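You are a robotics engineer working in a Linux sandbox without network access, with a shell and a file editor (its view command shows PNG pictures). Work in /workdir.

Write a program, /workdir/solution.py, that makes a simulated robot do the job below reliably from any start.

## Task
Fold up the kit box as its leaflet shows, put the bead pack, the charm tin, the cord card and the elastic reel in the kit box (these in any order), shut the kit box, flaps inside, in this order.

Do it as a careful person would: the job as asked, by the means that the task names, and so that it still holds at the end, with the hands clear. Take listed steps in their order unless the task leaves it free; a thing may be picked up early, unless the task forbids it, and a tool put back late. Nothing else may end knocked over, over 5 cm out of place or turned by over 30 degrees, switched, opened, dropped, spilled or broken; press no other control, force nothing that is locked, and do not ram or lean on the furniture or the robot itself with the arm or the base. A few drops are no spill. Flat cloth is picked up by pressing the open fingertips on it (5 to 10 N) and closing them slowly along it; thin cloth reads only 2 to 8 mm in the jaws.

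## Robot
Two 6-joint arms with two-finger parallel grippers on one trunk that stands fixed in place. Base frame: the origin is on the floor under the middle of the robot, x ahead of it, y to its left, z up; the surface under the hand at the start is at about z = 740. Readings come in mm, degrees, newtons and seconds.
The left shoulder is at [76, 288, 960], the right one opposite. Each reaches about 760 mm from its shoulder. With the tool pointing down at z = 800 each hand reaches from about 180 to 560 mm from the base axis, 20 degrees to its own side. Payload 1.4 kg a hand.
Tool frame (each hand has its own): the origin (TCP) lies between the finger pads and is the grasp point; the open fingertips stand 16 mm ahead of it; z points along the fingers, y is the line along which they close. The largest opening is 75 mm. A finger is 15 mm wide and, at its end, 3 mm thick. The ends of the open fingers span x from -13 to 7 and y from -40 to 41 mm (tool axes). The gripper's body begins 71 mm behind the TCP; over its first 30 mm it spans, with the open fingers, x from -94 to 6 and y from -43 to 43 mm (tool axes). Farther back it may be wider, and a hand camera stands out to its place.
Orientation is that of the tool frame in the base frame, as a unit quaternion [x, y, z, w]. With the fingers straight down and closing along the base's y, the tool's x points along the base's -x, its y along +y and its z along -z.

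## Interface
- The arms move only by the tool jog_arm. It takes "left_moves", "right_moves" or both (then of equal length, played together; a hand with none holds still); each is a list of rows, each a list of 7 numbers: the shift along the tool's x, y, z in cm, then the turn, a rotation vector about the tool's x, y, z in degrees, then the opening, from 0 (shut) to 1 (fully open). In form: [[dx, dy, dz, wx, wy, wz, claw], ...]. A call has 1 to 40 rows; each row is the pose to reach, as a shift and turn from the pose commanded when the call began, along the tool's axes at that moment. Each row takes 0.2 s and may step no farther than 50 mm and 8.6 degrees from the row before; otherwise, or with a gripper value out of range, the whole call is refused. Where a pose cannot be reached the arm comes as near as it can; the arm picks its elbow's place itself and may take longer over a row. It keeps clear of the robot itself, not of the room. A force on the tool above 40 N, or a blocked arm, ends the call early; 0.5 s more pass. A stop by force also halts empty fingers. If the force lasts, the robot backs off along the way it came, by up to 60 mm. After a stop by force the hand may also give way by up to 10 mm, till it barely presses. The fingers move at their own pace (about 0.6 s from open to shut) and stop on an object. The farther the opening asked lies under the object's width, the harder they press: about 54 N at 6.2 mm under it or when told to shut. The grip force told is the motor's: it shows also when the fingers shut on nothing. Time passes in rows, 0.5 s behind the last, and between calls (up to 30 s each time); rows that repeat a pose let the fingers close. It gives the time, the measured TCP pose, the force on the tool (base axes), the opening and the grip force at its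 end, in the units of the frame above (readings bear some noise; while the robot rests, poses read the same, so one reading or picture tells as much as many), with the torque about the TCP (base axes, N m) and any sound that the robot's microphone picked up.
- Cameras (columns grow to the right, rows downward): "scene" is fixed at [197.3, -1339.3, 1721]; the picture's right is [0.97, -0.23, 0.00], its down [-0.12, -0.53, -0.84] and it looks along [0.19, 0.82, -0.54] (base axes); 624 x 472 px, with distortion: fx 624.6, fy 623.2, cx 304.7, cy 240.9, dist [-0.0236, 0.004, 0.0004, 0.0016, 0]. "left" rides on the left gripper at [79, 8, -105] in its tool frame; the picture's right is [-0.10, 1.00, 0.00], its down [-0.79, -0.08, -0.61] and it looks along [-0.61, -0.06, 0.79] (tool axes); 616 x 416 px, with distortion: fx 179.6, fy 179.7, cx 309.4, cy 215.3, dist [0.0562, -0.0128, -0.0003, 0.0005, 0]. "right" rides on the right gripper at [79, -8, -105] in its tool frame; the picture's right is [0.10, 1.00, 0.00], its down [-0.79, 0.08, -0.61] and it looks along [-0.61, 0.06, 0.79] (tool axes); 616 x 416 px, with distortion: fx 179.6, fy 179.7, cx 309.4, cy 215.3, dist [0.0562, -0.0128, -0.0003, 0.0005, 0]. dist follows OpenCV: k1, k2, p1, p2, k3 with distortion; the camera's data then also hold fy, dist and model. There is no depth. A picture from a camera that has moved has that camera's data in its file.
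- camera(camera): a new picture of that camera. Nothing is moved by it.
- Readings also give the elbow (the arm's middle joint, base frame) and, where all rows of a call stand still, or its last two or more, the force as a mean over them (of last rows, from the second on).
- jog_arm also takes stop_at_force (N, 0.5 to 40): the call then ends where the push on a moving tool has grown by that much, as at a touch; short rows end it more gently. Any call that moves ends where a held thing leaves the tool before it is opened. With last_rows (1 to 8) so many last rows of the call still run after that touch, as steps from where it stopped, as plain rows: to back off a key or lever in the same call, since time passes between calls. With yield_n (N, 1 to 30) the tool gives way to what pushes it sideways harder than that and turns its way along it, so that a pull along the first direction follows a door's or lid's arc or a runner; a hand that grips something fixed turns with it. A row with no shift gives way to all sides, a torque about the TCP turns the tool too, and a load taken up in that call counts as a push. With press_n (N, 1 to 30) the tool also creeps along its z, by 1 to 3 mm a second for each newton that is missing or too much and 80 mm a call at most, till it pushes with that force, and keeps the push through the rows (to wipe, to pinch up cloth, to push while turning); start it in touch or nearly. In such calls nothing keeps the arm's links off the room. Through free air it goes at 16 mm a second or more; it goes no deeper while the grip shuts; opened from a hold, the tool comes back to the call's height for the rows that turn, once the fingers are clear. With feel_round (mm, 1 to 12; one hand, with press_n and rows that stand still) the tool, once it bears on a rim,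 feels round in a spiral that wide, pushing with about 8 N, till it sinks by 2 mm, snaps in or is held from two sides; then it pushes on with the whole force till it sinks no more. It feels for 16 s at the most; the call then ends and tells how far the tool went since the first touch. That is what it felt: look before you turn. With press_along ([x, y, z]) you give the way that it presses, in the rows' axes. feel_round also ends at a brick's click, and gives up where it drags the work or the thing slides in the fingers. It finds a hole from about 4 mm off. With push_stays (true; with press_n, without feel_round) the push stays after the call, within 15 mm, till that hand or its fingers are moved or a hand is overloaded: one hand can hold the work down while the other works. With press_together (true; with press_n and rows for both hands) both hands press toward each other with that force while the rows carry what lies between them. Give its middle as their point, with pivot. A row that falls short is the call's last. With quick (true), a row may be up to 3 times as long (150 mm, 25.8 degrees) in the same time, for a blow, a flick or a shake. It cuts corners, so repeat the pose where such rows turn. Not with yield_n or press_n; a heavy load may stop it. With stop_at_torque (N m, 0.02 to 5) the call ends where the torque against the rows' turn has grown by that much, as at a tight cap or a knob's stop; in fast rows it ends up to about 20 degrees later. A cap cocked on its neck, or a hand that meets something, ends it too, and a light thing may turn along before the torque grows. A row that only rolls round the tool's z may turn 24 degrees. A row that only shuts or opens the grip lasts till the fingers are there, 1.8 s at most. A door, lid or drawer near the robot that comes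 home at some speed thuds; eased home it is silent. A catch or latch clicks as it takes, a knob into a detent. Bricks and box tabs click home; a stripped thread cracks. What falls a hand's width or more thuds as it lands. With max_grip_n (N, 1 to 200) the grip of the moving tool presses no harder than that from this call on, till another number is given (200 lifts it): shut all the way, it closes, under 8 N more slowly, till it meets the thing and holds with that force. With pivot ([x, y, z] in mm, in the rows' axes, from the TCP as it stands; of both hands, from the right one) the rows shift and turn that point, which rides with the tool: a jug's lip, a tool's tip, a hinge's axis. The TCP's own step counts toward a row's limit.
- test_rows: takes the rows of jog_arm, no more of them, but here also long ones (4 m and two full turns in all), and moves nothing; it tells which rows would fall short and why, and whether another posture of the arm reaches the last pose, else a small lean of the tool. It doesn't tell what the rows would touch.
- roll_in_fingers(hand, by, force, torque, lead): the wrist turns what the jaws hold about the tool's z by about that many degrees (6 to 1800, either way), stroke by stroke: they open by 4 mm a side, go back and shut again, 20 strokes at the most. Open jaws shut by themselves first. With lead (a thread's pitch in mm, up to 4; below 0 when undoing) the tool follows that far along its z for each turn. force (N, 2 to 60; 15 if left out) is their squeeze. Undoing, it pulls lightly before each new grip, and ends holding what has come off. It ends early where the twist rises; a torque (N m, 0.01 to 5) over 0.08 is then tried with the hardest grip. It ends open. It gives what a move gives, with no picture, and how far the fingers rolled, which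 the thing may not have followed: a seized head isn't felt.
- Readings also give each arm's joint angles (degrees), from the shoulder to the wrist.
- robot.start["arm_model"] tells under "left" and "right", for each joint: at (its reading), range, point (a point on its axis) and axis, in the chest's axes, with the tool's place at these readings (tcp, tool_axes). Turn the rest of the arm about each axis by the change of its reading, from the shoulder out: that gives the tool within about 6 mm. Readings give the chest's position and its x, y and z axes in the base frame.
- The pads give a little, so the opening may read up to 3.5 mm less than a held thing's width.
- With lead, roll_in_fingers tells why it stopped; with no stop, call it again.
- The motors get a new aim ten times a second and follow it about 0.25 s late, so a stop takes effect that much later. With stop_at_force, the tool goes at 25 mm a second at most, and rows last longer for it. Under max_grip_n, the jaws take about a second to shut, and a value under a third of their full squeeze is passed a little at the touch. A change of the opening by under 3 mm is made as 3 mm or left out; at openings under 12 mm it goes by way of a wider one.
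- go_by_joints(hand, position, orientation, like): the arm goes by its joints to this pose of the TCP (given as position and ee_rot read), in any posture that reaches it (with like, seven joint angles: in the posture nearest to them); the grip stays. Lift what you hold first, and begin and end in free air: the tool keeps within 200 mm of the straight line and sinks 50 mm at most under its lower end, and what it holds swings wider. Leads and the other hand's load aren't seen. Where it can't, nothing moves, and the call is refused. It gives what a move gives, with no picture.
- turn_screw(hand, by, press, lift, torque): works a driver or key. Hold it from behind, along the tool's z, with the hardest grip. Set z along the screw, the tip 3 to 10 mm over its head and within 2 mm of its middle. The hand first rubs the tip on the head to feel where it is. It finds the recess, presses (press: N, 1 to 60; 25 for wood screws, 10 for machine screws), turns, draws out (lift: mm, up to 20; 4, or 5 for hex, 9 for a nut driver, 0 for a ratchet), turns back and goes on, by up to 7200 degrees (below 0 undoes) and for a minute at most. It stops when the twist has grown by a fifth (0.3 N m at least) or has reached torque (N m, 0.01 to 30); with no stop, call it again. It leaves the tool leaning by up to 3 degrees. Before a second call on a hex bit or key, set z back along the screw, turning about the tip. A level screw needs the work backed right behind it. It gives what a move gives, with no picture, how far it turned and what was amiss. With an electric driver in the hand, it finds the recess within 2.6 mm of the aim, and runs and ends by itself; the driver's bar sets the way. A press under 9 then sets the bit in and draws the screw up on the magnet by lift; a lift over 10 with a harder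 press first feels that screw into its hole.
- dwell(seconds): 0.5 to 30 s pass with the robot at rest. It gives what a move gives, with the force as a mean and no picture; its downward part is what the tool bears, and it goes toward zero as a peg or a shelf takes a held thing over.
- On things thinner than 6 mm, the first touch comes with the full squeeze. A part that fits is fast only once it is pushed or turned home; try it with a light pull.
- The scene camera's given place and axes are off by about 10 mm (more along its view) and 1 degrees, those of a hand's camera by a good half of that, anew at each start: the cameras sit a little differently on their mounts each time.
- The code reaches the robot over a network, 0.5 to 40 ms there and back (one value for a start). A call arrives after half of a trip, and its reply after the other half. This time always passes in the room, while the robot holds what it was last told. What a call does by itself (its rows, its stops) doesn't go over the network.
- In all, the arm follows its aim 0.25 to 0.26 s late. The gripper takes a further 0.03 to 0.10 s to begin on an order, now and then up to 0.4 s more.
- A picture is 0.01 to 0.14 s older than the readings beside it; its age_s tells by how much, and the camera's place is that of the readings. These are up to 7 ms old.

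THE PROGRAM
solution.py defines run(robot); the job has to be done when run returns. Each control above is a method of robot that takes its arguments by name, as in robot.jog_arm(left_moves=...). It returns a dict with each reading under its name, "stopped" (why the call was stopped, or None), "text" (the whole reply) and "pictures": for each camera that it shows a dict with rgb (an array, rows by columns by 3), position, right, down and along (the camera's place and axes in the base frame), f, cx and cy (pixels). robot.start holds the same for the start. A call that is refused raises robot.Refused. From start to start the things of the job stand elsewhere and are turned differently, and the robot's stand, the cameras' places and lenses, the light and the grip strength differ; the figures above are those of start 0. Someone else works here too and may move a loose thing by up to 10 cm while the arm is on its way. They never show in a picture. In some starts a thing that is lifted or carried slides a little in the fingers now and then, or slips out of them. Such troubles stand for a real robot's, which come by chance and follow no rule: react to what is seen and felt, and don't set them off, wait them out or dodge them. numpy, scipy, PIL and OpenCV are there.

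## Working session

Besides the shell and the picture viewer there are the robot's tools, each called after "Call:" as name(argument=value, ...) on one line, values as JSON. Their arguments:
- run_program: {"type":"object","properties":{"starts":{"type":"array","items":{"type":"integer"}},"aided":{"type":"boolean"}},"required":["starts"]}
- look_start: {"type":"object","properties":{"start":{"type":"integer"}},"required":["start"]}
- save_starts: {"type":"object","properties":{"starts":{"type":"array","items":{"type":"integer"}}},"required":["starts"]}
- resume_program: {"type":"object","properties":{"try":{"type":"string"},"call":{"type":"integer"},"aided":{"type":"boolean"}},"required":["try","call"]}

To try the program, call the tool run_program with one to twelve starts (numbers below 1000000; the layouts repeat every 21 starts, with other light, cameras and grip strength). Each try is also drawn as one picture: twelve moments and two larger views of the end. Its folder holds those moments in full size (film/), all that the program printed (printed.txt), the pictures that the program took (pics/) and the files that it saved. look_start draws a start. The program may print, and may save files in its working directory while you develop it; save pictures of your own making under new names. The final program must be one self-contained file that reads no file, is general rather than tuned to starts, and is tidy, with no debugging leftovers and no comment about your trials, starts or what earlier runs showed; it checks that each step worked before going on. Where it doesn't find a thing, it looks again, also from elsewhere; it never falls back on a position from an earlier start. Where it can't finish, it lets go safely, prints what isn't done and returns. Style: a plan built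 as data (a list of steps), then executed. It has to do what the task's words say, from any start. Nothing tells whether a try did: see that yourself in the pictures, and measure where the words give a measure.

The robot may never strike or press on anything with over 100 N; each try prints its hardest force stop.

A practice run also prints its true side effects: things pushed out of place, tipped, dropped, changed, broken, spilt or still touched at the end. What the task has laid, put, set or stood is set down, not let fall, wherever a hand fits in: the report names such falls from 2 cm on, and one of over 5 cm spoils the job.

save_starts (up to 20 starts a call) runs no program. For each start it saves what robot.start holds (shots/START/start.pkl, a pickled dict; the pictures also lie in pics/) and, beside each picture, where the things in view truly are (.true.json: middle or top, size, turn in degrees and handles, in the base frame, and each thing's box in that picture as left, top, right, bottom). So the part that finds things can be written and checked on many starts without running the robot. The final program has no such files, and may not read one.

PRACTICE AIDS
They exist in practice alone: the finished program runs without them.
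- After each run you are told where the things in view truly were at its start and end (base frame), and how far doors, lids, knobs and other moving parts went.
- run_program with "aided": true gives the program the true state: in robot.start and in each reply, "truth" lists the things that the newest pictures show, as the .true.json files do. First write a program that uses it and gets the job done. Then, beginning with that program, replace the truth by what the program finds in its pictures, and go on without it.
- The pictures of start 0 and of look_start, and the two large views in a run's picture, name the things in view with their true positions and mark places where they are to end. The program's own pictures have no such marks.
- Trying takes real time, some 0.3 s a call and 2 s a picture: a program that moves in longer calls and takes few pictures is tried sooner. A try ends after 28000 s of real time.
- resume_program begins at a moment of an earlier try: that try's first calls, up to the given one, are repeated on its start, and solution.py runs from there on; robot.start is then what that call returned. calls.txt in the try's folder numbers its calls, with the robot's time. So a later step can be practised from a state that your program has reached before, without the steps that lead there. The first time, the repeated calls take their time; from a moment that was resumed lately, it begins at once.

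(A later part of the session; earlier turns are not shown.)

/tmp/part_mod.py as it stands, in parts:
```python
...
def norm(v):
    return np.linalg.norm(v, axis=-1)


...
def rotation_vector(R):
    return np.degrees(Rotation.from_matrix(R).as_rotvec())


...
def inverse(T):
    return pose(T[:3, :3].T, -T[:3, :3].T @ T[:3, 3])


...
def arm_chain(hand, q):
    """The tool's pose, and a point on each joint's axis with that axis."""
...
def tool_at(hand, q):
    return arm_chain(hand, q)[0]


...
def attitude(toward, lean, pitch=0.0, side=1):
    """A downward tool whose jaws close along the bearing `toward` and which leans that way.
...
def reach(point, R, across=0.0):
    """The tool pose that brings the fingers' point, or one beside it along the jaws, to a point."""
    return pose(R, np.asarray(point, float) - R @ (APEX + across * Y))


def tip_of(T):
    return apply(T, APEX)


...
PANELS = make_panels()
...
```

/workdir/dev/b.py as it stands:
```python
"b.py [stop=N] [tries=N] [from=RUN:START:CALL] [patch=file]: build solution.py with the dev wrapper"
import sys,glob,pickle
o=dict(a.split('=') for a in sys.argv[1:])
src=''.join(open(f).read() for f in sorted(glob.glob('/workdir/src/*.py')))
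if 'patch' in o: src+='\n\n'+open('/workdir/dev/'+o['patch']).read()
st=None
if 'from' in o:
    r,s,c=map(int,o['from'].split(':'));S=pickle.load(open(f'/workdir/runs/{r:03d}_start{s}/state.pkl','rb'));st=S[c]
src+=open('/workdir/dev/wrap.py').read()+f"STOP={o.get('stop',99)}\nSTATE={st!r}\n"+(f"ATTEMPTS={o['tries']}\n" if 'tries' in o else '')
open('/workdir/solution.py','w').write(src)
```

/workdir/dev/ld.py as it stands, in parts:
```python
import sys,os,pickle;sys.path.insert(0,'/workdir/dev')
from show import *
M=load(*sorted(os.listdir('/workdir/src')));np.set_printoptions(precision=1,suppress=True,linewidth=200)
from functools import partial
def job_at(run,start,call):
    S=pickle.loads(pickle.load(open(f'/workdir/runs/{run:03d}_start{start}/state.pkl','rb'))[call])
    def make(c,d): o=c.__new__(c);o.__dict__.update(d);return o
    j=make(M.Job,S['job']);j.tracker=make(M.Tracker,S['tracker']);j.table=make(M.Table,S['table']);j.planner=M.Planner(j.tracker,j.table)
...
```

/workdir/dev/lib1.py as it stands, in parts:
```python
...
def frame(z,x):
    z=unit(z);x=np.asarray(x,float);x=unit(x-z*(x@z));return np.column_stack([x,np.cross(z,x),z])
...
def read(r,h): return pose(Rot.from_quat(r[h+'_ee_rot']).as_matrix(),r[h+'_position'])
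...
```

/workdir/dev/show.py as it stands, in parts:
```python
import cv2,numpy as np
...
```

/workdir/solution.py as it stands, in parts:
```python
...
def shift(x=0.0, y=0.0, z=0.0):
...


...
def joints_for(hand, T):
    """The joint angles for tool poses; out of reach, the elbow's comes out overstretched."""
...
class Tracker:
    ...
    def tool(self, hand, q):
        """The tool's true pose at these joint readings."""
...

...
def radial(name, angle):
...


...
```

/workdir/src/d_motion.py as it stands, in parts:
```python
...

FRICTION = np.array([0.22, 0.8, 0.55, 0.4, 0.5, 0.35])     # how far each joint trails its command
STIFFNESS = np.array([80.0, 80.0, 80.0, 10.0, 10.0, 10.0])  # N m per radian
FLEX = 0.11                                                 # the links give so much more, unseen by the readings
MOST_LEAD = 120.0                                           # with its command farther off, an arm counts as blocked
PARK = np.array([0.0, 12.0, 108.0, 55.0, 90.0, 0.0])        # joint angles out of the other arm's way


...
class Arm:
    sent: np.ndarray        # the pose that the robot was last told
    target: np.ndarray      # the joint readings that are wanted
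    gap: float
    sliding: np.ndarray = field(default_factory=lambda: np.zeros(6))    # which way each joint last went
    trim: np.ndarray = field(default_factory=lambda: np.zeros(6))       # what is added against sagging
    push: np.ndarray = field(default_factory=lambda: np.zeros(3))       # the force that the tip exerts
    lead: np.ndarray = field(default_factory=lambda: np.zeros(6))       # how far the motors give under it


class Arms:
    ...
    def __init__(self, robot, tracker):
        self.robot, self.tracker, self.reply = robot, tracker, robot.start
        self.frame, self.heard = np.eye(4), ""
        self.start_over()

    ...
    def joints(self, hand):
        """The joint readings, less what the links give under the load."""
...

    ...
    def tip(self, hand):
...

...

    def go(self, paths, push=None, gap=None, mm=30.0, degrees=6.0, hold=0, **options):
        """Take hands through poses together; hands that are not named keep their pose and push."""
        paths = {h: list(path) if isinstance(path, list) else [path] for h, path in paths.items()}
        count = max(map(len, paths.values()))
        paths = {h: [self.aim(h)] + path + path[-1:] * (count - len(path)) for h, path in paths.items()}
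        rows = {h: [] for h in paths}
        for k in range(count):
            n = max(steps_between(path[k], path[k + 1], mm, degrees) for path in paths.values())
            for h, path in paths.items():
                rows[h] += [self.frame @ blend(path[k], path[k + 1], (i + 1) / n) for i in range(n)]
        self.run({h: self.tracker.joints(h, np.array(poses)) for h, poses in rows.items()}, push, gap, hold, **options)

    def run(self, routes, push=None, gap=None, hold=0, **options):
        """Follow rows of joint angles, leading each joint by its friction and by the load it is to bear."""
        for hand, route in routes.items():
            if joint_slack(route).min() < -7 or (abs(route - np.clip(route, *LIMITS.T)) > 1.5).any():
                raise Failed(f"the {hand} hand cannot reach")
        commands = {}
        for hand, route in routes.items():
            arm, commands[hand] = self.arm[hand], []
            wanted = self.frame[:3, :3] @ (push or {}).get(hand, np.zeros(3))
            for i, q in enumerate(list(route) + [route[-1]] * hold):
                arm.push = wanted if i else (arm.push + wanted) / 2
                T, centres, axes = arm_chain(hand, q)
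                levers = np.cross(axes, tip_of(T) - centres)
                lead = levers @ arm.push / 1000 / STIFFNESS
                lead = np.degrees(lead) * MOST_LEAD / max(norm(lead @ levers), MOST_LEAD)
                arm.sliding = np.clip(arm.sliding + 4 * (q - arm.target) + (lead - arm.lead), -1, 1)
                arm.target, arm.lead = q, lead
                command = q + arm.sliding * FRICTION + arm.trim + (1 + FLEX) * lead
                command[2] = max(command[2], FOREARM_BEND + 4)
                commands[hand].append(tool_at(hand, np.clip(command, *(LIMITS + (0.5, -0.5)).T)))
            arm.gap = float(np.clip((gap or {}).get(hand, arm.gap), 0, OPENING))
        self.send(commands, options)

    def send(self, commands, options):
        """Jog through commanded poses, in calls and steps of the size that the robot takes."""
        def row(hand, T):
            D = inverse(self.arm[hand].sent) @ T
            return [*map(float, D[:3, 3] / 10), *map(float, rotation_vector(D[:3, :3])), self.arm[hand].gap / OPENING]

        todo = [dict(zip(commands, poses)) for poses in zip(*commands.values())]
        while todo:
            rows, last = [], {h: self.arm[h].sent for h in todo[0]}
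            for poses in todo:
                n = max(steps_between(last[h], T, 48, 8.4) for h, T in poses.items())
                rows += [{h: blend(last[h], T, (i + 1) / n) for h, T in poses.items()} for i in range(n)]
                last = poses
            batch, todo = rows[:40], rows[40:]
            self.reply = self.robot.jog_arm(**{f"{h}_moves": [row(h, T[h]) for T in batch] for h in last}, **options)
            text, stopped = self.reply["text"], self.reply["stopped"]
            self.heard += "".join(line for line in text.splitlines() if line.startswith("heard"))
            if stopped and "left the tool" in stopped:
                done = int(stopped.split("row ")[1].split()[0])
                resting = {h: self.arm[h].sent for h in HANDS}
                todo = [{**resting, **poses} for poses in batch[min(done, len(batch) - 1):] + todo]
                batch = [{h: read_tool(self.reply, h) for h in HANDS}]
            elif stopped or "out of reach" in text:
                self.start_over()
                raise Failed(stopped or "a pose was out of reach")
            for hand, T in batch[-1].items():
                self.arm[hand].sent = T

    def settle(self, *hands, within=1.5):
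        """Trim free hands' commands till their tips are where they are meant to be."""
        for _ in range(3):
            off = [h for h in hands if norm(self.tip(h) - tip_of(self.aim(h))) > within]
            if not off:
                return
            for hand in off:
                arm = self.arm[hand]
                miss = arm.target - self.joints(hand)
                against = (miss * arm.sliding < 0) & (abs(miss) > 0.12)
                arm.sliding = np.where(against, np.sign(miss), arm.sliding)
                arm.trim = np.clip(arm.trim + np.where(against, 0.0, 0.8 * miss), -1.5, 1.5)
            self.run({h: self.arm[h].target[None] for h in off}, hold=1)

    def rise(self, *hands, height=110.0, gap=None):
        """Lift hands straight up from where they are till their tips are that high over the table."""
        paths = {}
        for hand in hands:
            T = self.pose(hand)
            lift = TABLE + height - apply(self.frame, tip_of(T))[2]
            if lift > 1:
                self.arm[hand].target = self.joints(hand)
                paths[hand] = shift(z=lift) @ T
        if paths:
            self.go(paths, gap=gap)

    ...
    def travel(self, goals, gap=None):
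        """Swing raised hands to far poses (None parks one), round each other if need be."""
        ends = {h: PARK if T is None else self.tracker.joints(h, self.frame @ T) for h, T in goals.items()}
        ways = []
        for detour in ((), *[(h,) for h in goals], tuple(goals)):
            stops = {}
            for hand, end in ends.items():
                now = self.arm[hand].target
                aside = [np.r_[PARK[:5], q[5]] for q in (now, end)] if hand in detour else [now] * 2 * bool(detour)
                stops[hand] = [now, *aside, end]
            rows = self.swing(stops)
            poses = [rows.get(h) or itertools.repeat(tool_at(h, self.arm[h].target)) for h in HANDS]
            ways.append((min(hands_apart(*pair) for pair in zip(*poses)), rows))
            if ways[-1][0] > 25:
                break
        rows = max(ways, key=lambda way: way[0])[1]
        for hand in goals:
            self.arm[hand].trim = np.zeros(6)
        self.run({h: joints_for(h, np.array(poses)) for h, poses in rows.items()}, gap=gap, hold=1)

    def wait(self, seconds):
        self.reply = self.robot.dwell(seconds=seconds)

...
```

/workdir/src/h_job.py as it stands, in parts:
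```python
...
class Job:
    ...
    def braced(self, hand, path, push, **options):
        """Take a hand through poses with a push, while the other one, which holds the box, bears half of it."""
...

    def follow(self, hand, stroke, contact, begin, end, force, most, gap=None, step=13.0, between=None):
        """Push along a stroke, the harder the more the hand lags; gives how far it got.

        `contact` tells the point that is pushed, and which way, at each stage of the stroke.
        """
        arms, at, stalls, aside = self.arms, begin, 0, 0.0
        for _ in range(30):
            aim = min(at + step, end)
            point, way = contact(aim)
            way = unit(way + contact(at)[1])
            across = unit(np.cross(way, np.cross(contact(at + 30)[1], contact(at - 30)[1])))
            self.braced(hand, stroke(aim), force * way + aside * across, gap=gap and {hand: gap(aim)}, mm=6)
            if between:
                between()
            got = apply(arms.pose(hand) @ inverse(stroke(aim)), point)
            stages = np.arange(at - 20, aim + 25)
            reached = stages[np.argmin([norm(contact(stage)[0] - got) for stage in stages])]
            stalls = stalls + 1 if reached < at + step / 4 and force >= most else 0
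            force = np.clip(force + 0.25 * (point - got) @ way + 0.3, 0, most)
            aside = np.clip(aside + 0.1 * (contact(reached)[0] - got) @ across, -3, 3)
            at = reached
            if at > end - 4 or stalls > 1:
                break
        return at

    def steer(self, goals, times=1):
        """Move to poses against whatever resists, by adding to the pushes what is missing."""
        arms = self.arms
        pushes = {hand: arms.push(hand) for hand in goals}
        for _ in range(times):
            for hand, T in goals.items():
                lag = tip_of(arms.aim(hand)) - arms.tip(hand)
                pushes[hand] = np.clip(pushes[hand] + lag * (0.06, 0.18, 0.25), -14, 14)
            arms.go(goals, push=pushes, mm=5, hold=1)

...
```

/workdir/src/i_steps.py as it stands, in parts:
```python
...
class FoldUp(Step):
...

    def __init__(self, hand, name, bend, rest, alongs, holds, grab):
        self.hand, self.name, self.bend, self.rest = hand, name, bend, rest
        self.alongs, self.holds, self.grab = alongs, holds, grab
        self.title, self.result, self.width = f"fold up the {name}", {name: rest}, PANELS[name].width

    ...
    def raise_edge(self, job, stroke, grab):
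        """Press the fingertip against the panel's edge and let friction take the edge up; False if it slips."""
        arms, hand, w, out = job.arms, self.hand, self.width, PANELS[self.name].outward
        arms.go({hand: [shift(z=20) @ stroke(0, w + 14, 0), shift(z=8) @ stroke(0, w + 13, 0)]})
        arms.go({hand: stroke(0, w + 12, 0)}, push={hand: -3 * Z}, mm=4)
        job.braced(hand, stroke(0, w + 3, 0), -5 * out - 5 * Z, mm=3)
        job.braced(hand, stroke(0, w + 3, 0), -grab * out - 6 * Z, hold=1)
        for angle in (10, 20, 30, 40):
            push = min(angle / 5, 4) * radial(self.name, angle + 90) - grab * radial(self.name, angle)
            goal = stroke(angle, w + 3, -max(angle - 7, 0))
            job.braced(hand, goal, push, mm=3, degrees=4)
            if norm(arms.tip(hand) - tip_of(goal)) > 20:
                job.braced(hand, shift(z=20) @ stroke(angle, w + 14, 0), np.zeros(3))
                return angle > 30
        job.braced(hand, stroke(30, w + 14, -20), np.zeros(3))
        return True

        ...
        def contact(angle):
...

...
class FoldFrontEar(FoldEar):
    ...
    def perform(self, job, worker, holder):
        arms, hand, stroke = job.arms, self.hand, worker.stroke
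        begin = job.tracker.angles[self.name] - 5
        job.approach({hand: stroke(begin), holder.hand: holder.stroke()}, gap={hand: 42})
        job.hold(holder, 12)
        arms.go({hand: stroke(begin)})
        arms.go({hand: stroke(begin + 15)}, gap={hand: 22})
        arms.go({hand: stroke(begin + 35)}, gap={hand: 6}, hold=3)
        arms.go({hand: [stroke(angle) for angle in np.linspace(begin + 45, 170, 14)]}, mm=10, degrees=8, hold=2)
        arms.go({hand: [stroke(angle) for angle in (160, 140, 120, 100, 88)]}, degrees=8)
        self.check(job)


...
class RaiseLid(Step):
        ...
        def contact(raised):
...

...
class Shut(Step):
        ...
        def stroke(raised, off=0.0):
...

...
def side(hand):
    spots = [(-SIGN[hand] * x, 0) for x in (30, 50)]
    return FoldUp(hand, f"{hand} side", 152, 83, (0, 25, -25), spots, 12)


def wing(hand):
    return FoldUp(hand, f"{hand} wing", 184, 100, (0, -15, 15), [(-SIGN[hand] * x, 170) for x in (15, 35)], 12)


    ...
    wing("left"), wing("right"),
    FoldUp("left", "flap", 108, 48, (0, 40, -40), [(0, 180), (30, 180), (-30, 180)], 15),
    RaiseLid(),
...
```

```bash
cd /workdir; grep "RES\|FAILED\|!!\|Error" runs/051_start0/log.txt | sed 's/-0\.0\b/0/g; s/RES //; s/ja-qr [^ ]*//' | cut -c1-260; tail -1 runs/051_start0/log.txt | cut -c1-60
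```

```text
free tip 148.8,-1.3,6.1 F 4.6,-3.9,0.7 M -0.07,-0.05,0.07 cmd-read 0.3,0.7,-0.4,-1.2,0.4,0.4 lead 0.0,0.0,0.0,0.0,0.0,0.0  rot -0.5,-0.7,-0.1
down tip 148.4,-0.2,4.0 F 6.1,-4.4,7.7 M 0.02,0.16,0.01 cmd-read 0.4,2.4,0.1,-1.4,0.8,0.5 lead 0.0,1.0,0.6,0.3,0.6,-0.1  rot -0.2,-0.9,0
N2 tip 148.9,-2.1,3.8 F 8.5,-4.0,7.5 M 0.04,0.09,0.02 cmd-read 1.0,1.8,-0.4,-3.8,-1.0,1.1 lead 0.4,0.8,0.1,-1.9,-0.8,0.5  rot -1.0,-1.4,-0.1
N4 tip 139.7,-1.9,3.3 F 7.8,-3.3,5.5 M -0.01,-0.10,-0.05 cmd-read 1.0,1.2,-0.7,-4.9,-2.2,1.0 lead 0.8,0.6,-0.3,-4.1,-2.2,1.0  rot -0.6,0.2,-0.2
N6 tip 140.8,-2.6,3.2 F 7.2,-1.3,4.5 M -0.07,-0.09,0.02 cmd-read 1.4,0.8,-1.3,-7.2,-3.6,1.7 lead 1.2,0.3,-0.7,-6.3,-3.5,1.6  rot -0.7,0.1,-0.2
N8 tip 141.4,-3.6,3.0 F 8.4,0.2,2.5 M -0.11,-0.10,-0.02 cmd-read 1.8,0.4,-1.7,-9.6,-4.9,2.2 lead 1.6,0.1,-1.1,-8.5,-4.9,2.2  rot -0.9,-0.1,-0.2
N11 tip 142.8,-4.8,2.4 F 13.1,-1.5,3.2 M -0.05,-0.11,0.04 cmd-read 2.3,-0.3,-2.5,-13.2,-7.0,3.0 lead 2.1,-0.2,-1.8,-11.9,-6.9,3.0  rot -1.1,-0.4,-0.3
27 p1891 L(-43,-5,11)e(2,-5,10)F(7,0,-24) R(152,-4,1)e(12,-4,-1)F(-14,0,-4) !! stopped in row 3 (right hand): the arm was blocked (hand on something outside); the comman
   FAILED stopped in row 3 (right hand): the arm was blocked (hand on something outside); the commanded pose is now the measured one
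== end @30 33s real 102s {'rfe': 0.0, 'fw': 0.0, 'wt': -0.0,
```

```bash
cd /workdir && grep -h "blocked" runs/04[6-9]*/log.txt runs/05*/log.txt | cut -c1-150; cat > /tmp/k.py <<'EOF'
import sys,re;sys.path.insert(0,'/workdir/dev')
from ld import *
np.set_printoptions(precision=1,suppress=True,linewidth=200)
j=job_at(49,0,14);t=j.tracker;hand='right';P=M.PANELS['right side']
T=j.arms.frame@M.reach(P.hinge+45*P.outward-1.5*M.Z,M.attitude(0,8,12,-1));q=t.joints(hand,T)
T,c,a=M.arm_chain(hand,q);Rb=j.arms.frame[:3,:3];lev=np.cross(a,M.tip_of(T)-c)
for N in (11,12.5,14):
    lead=lev@(Rb@[-N,0,-3.5])/1000/M.STIFFNESS;k=120/max(M.norm(lead@lev),120);lead=np.degrees(lead)*k*1.11;lead+=np.sign(lead)*M.FRICTION
    D=M.inverse(T)@M.tool_at(hand,q+lead);print(N,k,lead,M.norm(D[:3,3]),M.norm(M.rotation_vector(D[:3,:3])))
EOF
python3 /tmp/k.py
```

```text
20 <genexpr>/raise_edg L(-153,3,100)e(0,3,92) R(29,1,18)e(-1,1,17)F(0,0,-24) !! stopped in row 1 (right hand): the arm was blocked (hand on something 
   FAILED stopped in row 1 (right hand): the arm was blocked (hand on something outside); the commanded pose is now the measured one
28 p1512/hold R(24,4,19)e(-6,4,17)F(0,0,-24) !! stopped in row 5 (right hand): the arm was blocked (hand on something outside); the comman
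   FAILED stopped in row 5 (right hand): the arm was blocked (hand on something outside); the commanded pose is now the measured one
20 <genexpr>/raise_edg L(-150,-2,94)e(2,-2,86) R(23,1,20)e(-7,1,19)F(0,0,-24) !! stopped in row 1 (right hand): the arm was blocked (hand on something
   FAILED stopped in row 1 (right hand): the arm was blocked (hand on something outside); the commanded pose is now the measured one
28 p1512/hold R(24,-4,21)e(-6,-4,20)F(0,0,-24) !! stopped in row 4 (right hand): the arm was blocked (hand on something outside); the comman
   FAILED stopped in row 4 (right hand): the arm was blocked (hand on something outside); the commanded pose is now the measured one
27 p1891 L(-43,-5,11)e(2,-5,10)F(7,0,-24) R(152,-4,1)e(12,-4,-1)F(-14,0,-4) !! stopped in row 3 (right hand): the arm was blocked (hand on something o
   FAILED stopped in row 3 (right hand): the arm was blocked (hand on something outside); the commanded pose is now the measured one
11 1.0 [  2.6  -1.1  -2.5 -13.5  -8.1   3.7] 95.75387839909922 19.34941589310802
12.5 1.0 [  2.9  -1.3  -2.9 -15.4  -9.3   4.2] 109.13606250889663 22.032497989235534
14 1.0 [  3.2  -1.5  -3.3 -17.2 -10.4   4.7] 122.50911950449385 24.711170510866694
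```

```bash
cd /workdir && python3 - <<'EOF'
import re
p='src/d_motion.py';s=open(p).read()
s=s.replace('''FRICTION = np.array([0.22, 0.8, 0.55, 0.4, 0.5, 0.35])     # how far each joint trails its command
STIFFNESS = np.array([80.0, 80.0, 80.0, 10.0, 10.0, 10.0])  # N m per radian
FLEX = 0.11                                                 # the links give so much more, unseen by the readings
MOST_LEAD = 120.0                                           # with its command farther off, an arm counts as blocked
PARK = np.array([0.0, 12.0, 108.0, 55.0, 90.0, 0.0])        # joint angles out of the other arm's way
''','''FRICTION = np.array([0.22, 0.8, 0.55, 0.45, 0.5, 0.35])     # how far each joint trails its command
STIFFNESS = np.array([80.0, 80.0, 80.0, 10.0, 10.0, 10.0])  # N m per radian
FLEX = np.array([0.14, 0.11, 0.11, 0.02, 0.03, 0.03])       # the links give so much more, unseen by the readings
MOST_LEAD = np.array([120.0, 18.0])                         # mm, degrees; farther off its command, an arm is blocked
PARK = np.array([0.0, 12.0, 108.0, 55.0, 90.0, 0.0])        # joint angles out of the other arm's way


def give(hand, q, push):
    """How far the motors give under the push of the tip, and how far that moves the tip and turns the tool."""
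    T, centres, axes = arm_chain(hand, q)
    levers = np.cross(axes, tip_of(T) - centres)
    radians = push @ levers.T / 1000 / STIFFNESS
    return np.degrees(radians), radians @ levers, np.degrees(radians @ axes)


def bearable(hand, q, push):
    """As much of a push as the arm can exert."""
    return push / max(1.0, *norm(give(hand, q, push)[1:]) / MOST_LEAD)
''')
s=s.replace('''                arm.push = wanted if i else (arm.push + wanted) / 2
                T, centres, axes = arm_chain(hand, q)
                levers = np.cross(axes, tip_of(T) - centres)
                lead = levers @ arm.push / 1000 / STIFFNESS
                lead = np.degrees(lead) * MOST_LEAD / max(norm(lead @ levers), MOST_LEAD)
''','''                arm.push = bearable(hand, q, wanted if i or len(route) + hold == 1 else (arm.push + wanted) / 2)
                lead = give(hand, q, arm.push)[0]
''')
s=s.replace("command = q + arm.sliding * FRICTION + arm.trim + (1 + FLEX) * lead","command = q + arm.sliding * FRICTION + (1 + FLEX) * lead")
s=s.replace("    trim: np.ndarray = field(default_factory=lambda: np.zeros(6))       # what is added against sagging\n","")
s=s.replace('''        for hand in goals:
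            self.arm[hand].trim = np.zeros(6)
''','')
a=s.index("    def settle(");b=s.index("    def rise(")
s=s[:a]+'''    def get_in_step(self):
        """After a stop the robot's command is known only roughly; a move by the joints sets it anew."""
        for hand, arm in self.arm.items():
            self.reply = self.robot.go_by_joints(hand=hand, position=arm.sent[:3, 3].tolist(),
                                                 orientation=Rotation.from_matrix(arm.sent[:3, :3]).as_quat().tolist())
        self.in_step = True

'''+s[b:]
s=s.replace('''        self.frame, self.heard = np.eye(4), ""
''','''        self.frame, self.heard, self.in_step = np.eye(4), "", True
''')
s=s.replace('''            if stopped and "left the tool" in stopped:
''','''            self.in_step &= not stopped and "out of reach" not in text
            if stopped and "left the tool" in stopped:
''')
s=s.replace('''        self.run({h: joints_for(h, np.array(poses)) for h, poses in rows.items()}, gap=gap, hold=1)
''','''        self.run({h: joints_for(h, np.array(poses)) for h, poses in rows.items()}, gap=gap, hold=1)
        if not self.in_step:
            self.get_in_step()
''')
s=s.replace('''    def go(self, paths,''','''    def compliance(self, hand):
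        """How far the tip moves per newton along each axis."""
        axes = self.frame[:3, :3]
        return give(hand, self.arm[hand].target, axes.T)[1] @ axes

    def go(self, paths,''')
open(p,'w').write(s)

p='src/h_job.py';s=open(p).read()
s=s.replace('''            force = np.clip(force + 0.25 * (point - got) @ way + 0.3, 0, most)
            aside = np.clip(aside + 0.1 * (contact(reached)[0] - got) @ across, -3, 3)
''','''            soft = arms.compliance(hand)
            force = np.clip(force + 1.1 * (point - got) @ way / (way @ soft @ way) + 0.3, 0, most)
            aside = np.clip(aside + 0.45 * (contact(reached)[0] - got) @ across / (across @ soft @ across), -3, 3)
''')
s=s.replace('''                pushes[hand] = np.clip(pushes[hand] + lag * (0.06, 0.18, 0.25), -14, 14)
''','''                pushes[hand] = np.clip(pushes[hand] + lag * (0.3, 0.9, 0.9) / np.diag(arms.compliance(hand)), -14, 14)
''')
open(p,'w').write(s)

p='src/i_steps.py';s=open(p).read()
a=s.index("        arms.go({hand: [shift(z=20) @ stroke(0, w + 14, 0)");b=s.index("        job.braced(hand, stroke(30, w + 14, -20)")
s=s[:a]+'''        arms.go({hand: [shift(z=20) @ stroke(0, w + 12, 6), shift(z=6) @ stroke(0, w + 9, 6)]})
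        arms.go({hand: stroke(0, w + 7, 6)}, push={hand: -1.5 * Z}, mm=4)
        job.braced(hand, stroke(0, w + 1, 6), -4.5 * out - 1.5 * Z, mm=3)
        found = shift(*np.clip(arms.tip(hand) - tip_of(stroke(0, w + 1, 6)), (-5, -5, -5), 5))
        for angle in (0, 7, 14, 22, 31, 40):
            push = self.lift * np.interp(angle, [0, 18], [-0.1, 1]) * radial(self.name, angle + 90)
            goal = found @ stroke(angle, w + 1, 6 - angle)
            job.braced(hand, goal, push - grab * radial(self.name, angle), mm=3, degrees=4, hold=angle == 0)
            if norm(arms.tip(hand) - tip_of(goal)) > 20:
                job.braced(hand, shift(z=20) @ stroke(angle, w + 14, 0), np.zeros(3))
                return angle > 31
'''+s[b:]
s=s.replace("def __init__(self, hand, name, bend, rest, alongs, holds, grab):","def __init__(self, hand, name, bend, rest, alongs, holds, grab, lift):")
s=s.replace("self.alongs, self.holds, self.grab = alongs, holds, grab","self.alongs, self.holds, self.grab, self.lift = alongs, holds, grab, lift")
s=s.replace("(0, 25, -25), spots, 12)","(0, 25, -25), spots, 12, 4.2)").replace("for x in (15, 35)], 12)","for x in (15, 35)], 12, 4.5)").replace("(-30, 180)], 15)","(-30, 180)], 16, 7)")
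s=s.replace('''        arms.go({hand: [stroke(angle) for angle in (160, 140, 120, 100, 88)]}, degrees=8)
''','''        arms.go({hand: [stroke(angle) for angle in (160, 140, 120, 100, 88)]}, gap={hand: 12}, degrees=8)
''')
open(p,'w').write(s)
EOF
sed -n 1,30p src/d_motion.py; python3 dev/b.py stop=7 tries=2; python3 -c "import ast;ast.parse(open('solution.py').read())"
```

```text
# ---------------------------------------------------------------- moving the soft arms

FRICTION = np.array([0.22, 0.8, 0.55, 0.45, 0.5, 0.35])     # how far each joint trails its command
STIFFNESS = np.array([80.0, 80.0, 80.0, 10.0, 10.0, 10.0])  # N m per radian
FLEX = np.array([0.14, 0.11, 0.11, 0.02, 0.03, 0.03])       # the links give so much more, unseen by the readings
MOST_LEAD = np.array([120.0, 18.0])                         # mm, degrees; farther off its command, an arm is blocked
PARK = np.array([0.0, 12.0, 108.0, 55.0, 90.0, 0.0])        # joint angles out of the other arm's way


def give(hand, q, push):
    """How far the motors give under the push of the tip, and how far that moves the tip and turns the tool."""
    T, centres, axes = arm_chain(hand, q)
    levers = np.cross(axes, tip_of(T) - centres)
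    radians = push @ levers.T / 1000 / STIFFNESS
    return np.degrees(radians), radians @ levers, np.degrees(radians @ axes)


def bearable(hand, q, push):
    """As much of a push as the arm can exert."""
    return push / max(1.0, *norm(give(hand, q, push)[1:]) / MOST_LEAD)


@dataclass
class Arm:
    sent: np.ndarray        # the pose that the robot was last told
    target: np.ndarray      # the joint readings that are wanted
    gap: float
    sliding: np.ndarray = field(default_factory=lambda: np.zeros(6))    # which way each joint last went
    push: np.ndarray = field(default_factory=lambda: np.zeros(3))       # the force that the tip exerts
    lead: np.ndarray = field(default_factory=lambda: np.zeros(6))       # how far the motors give under it
```

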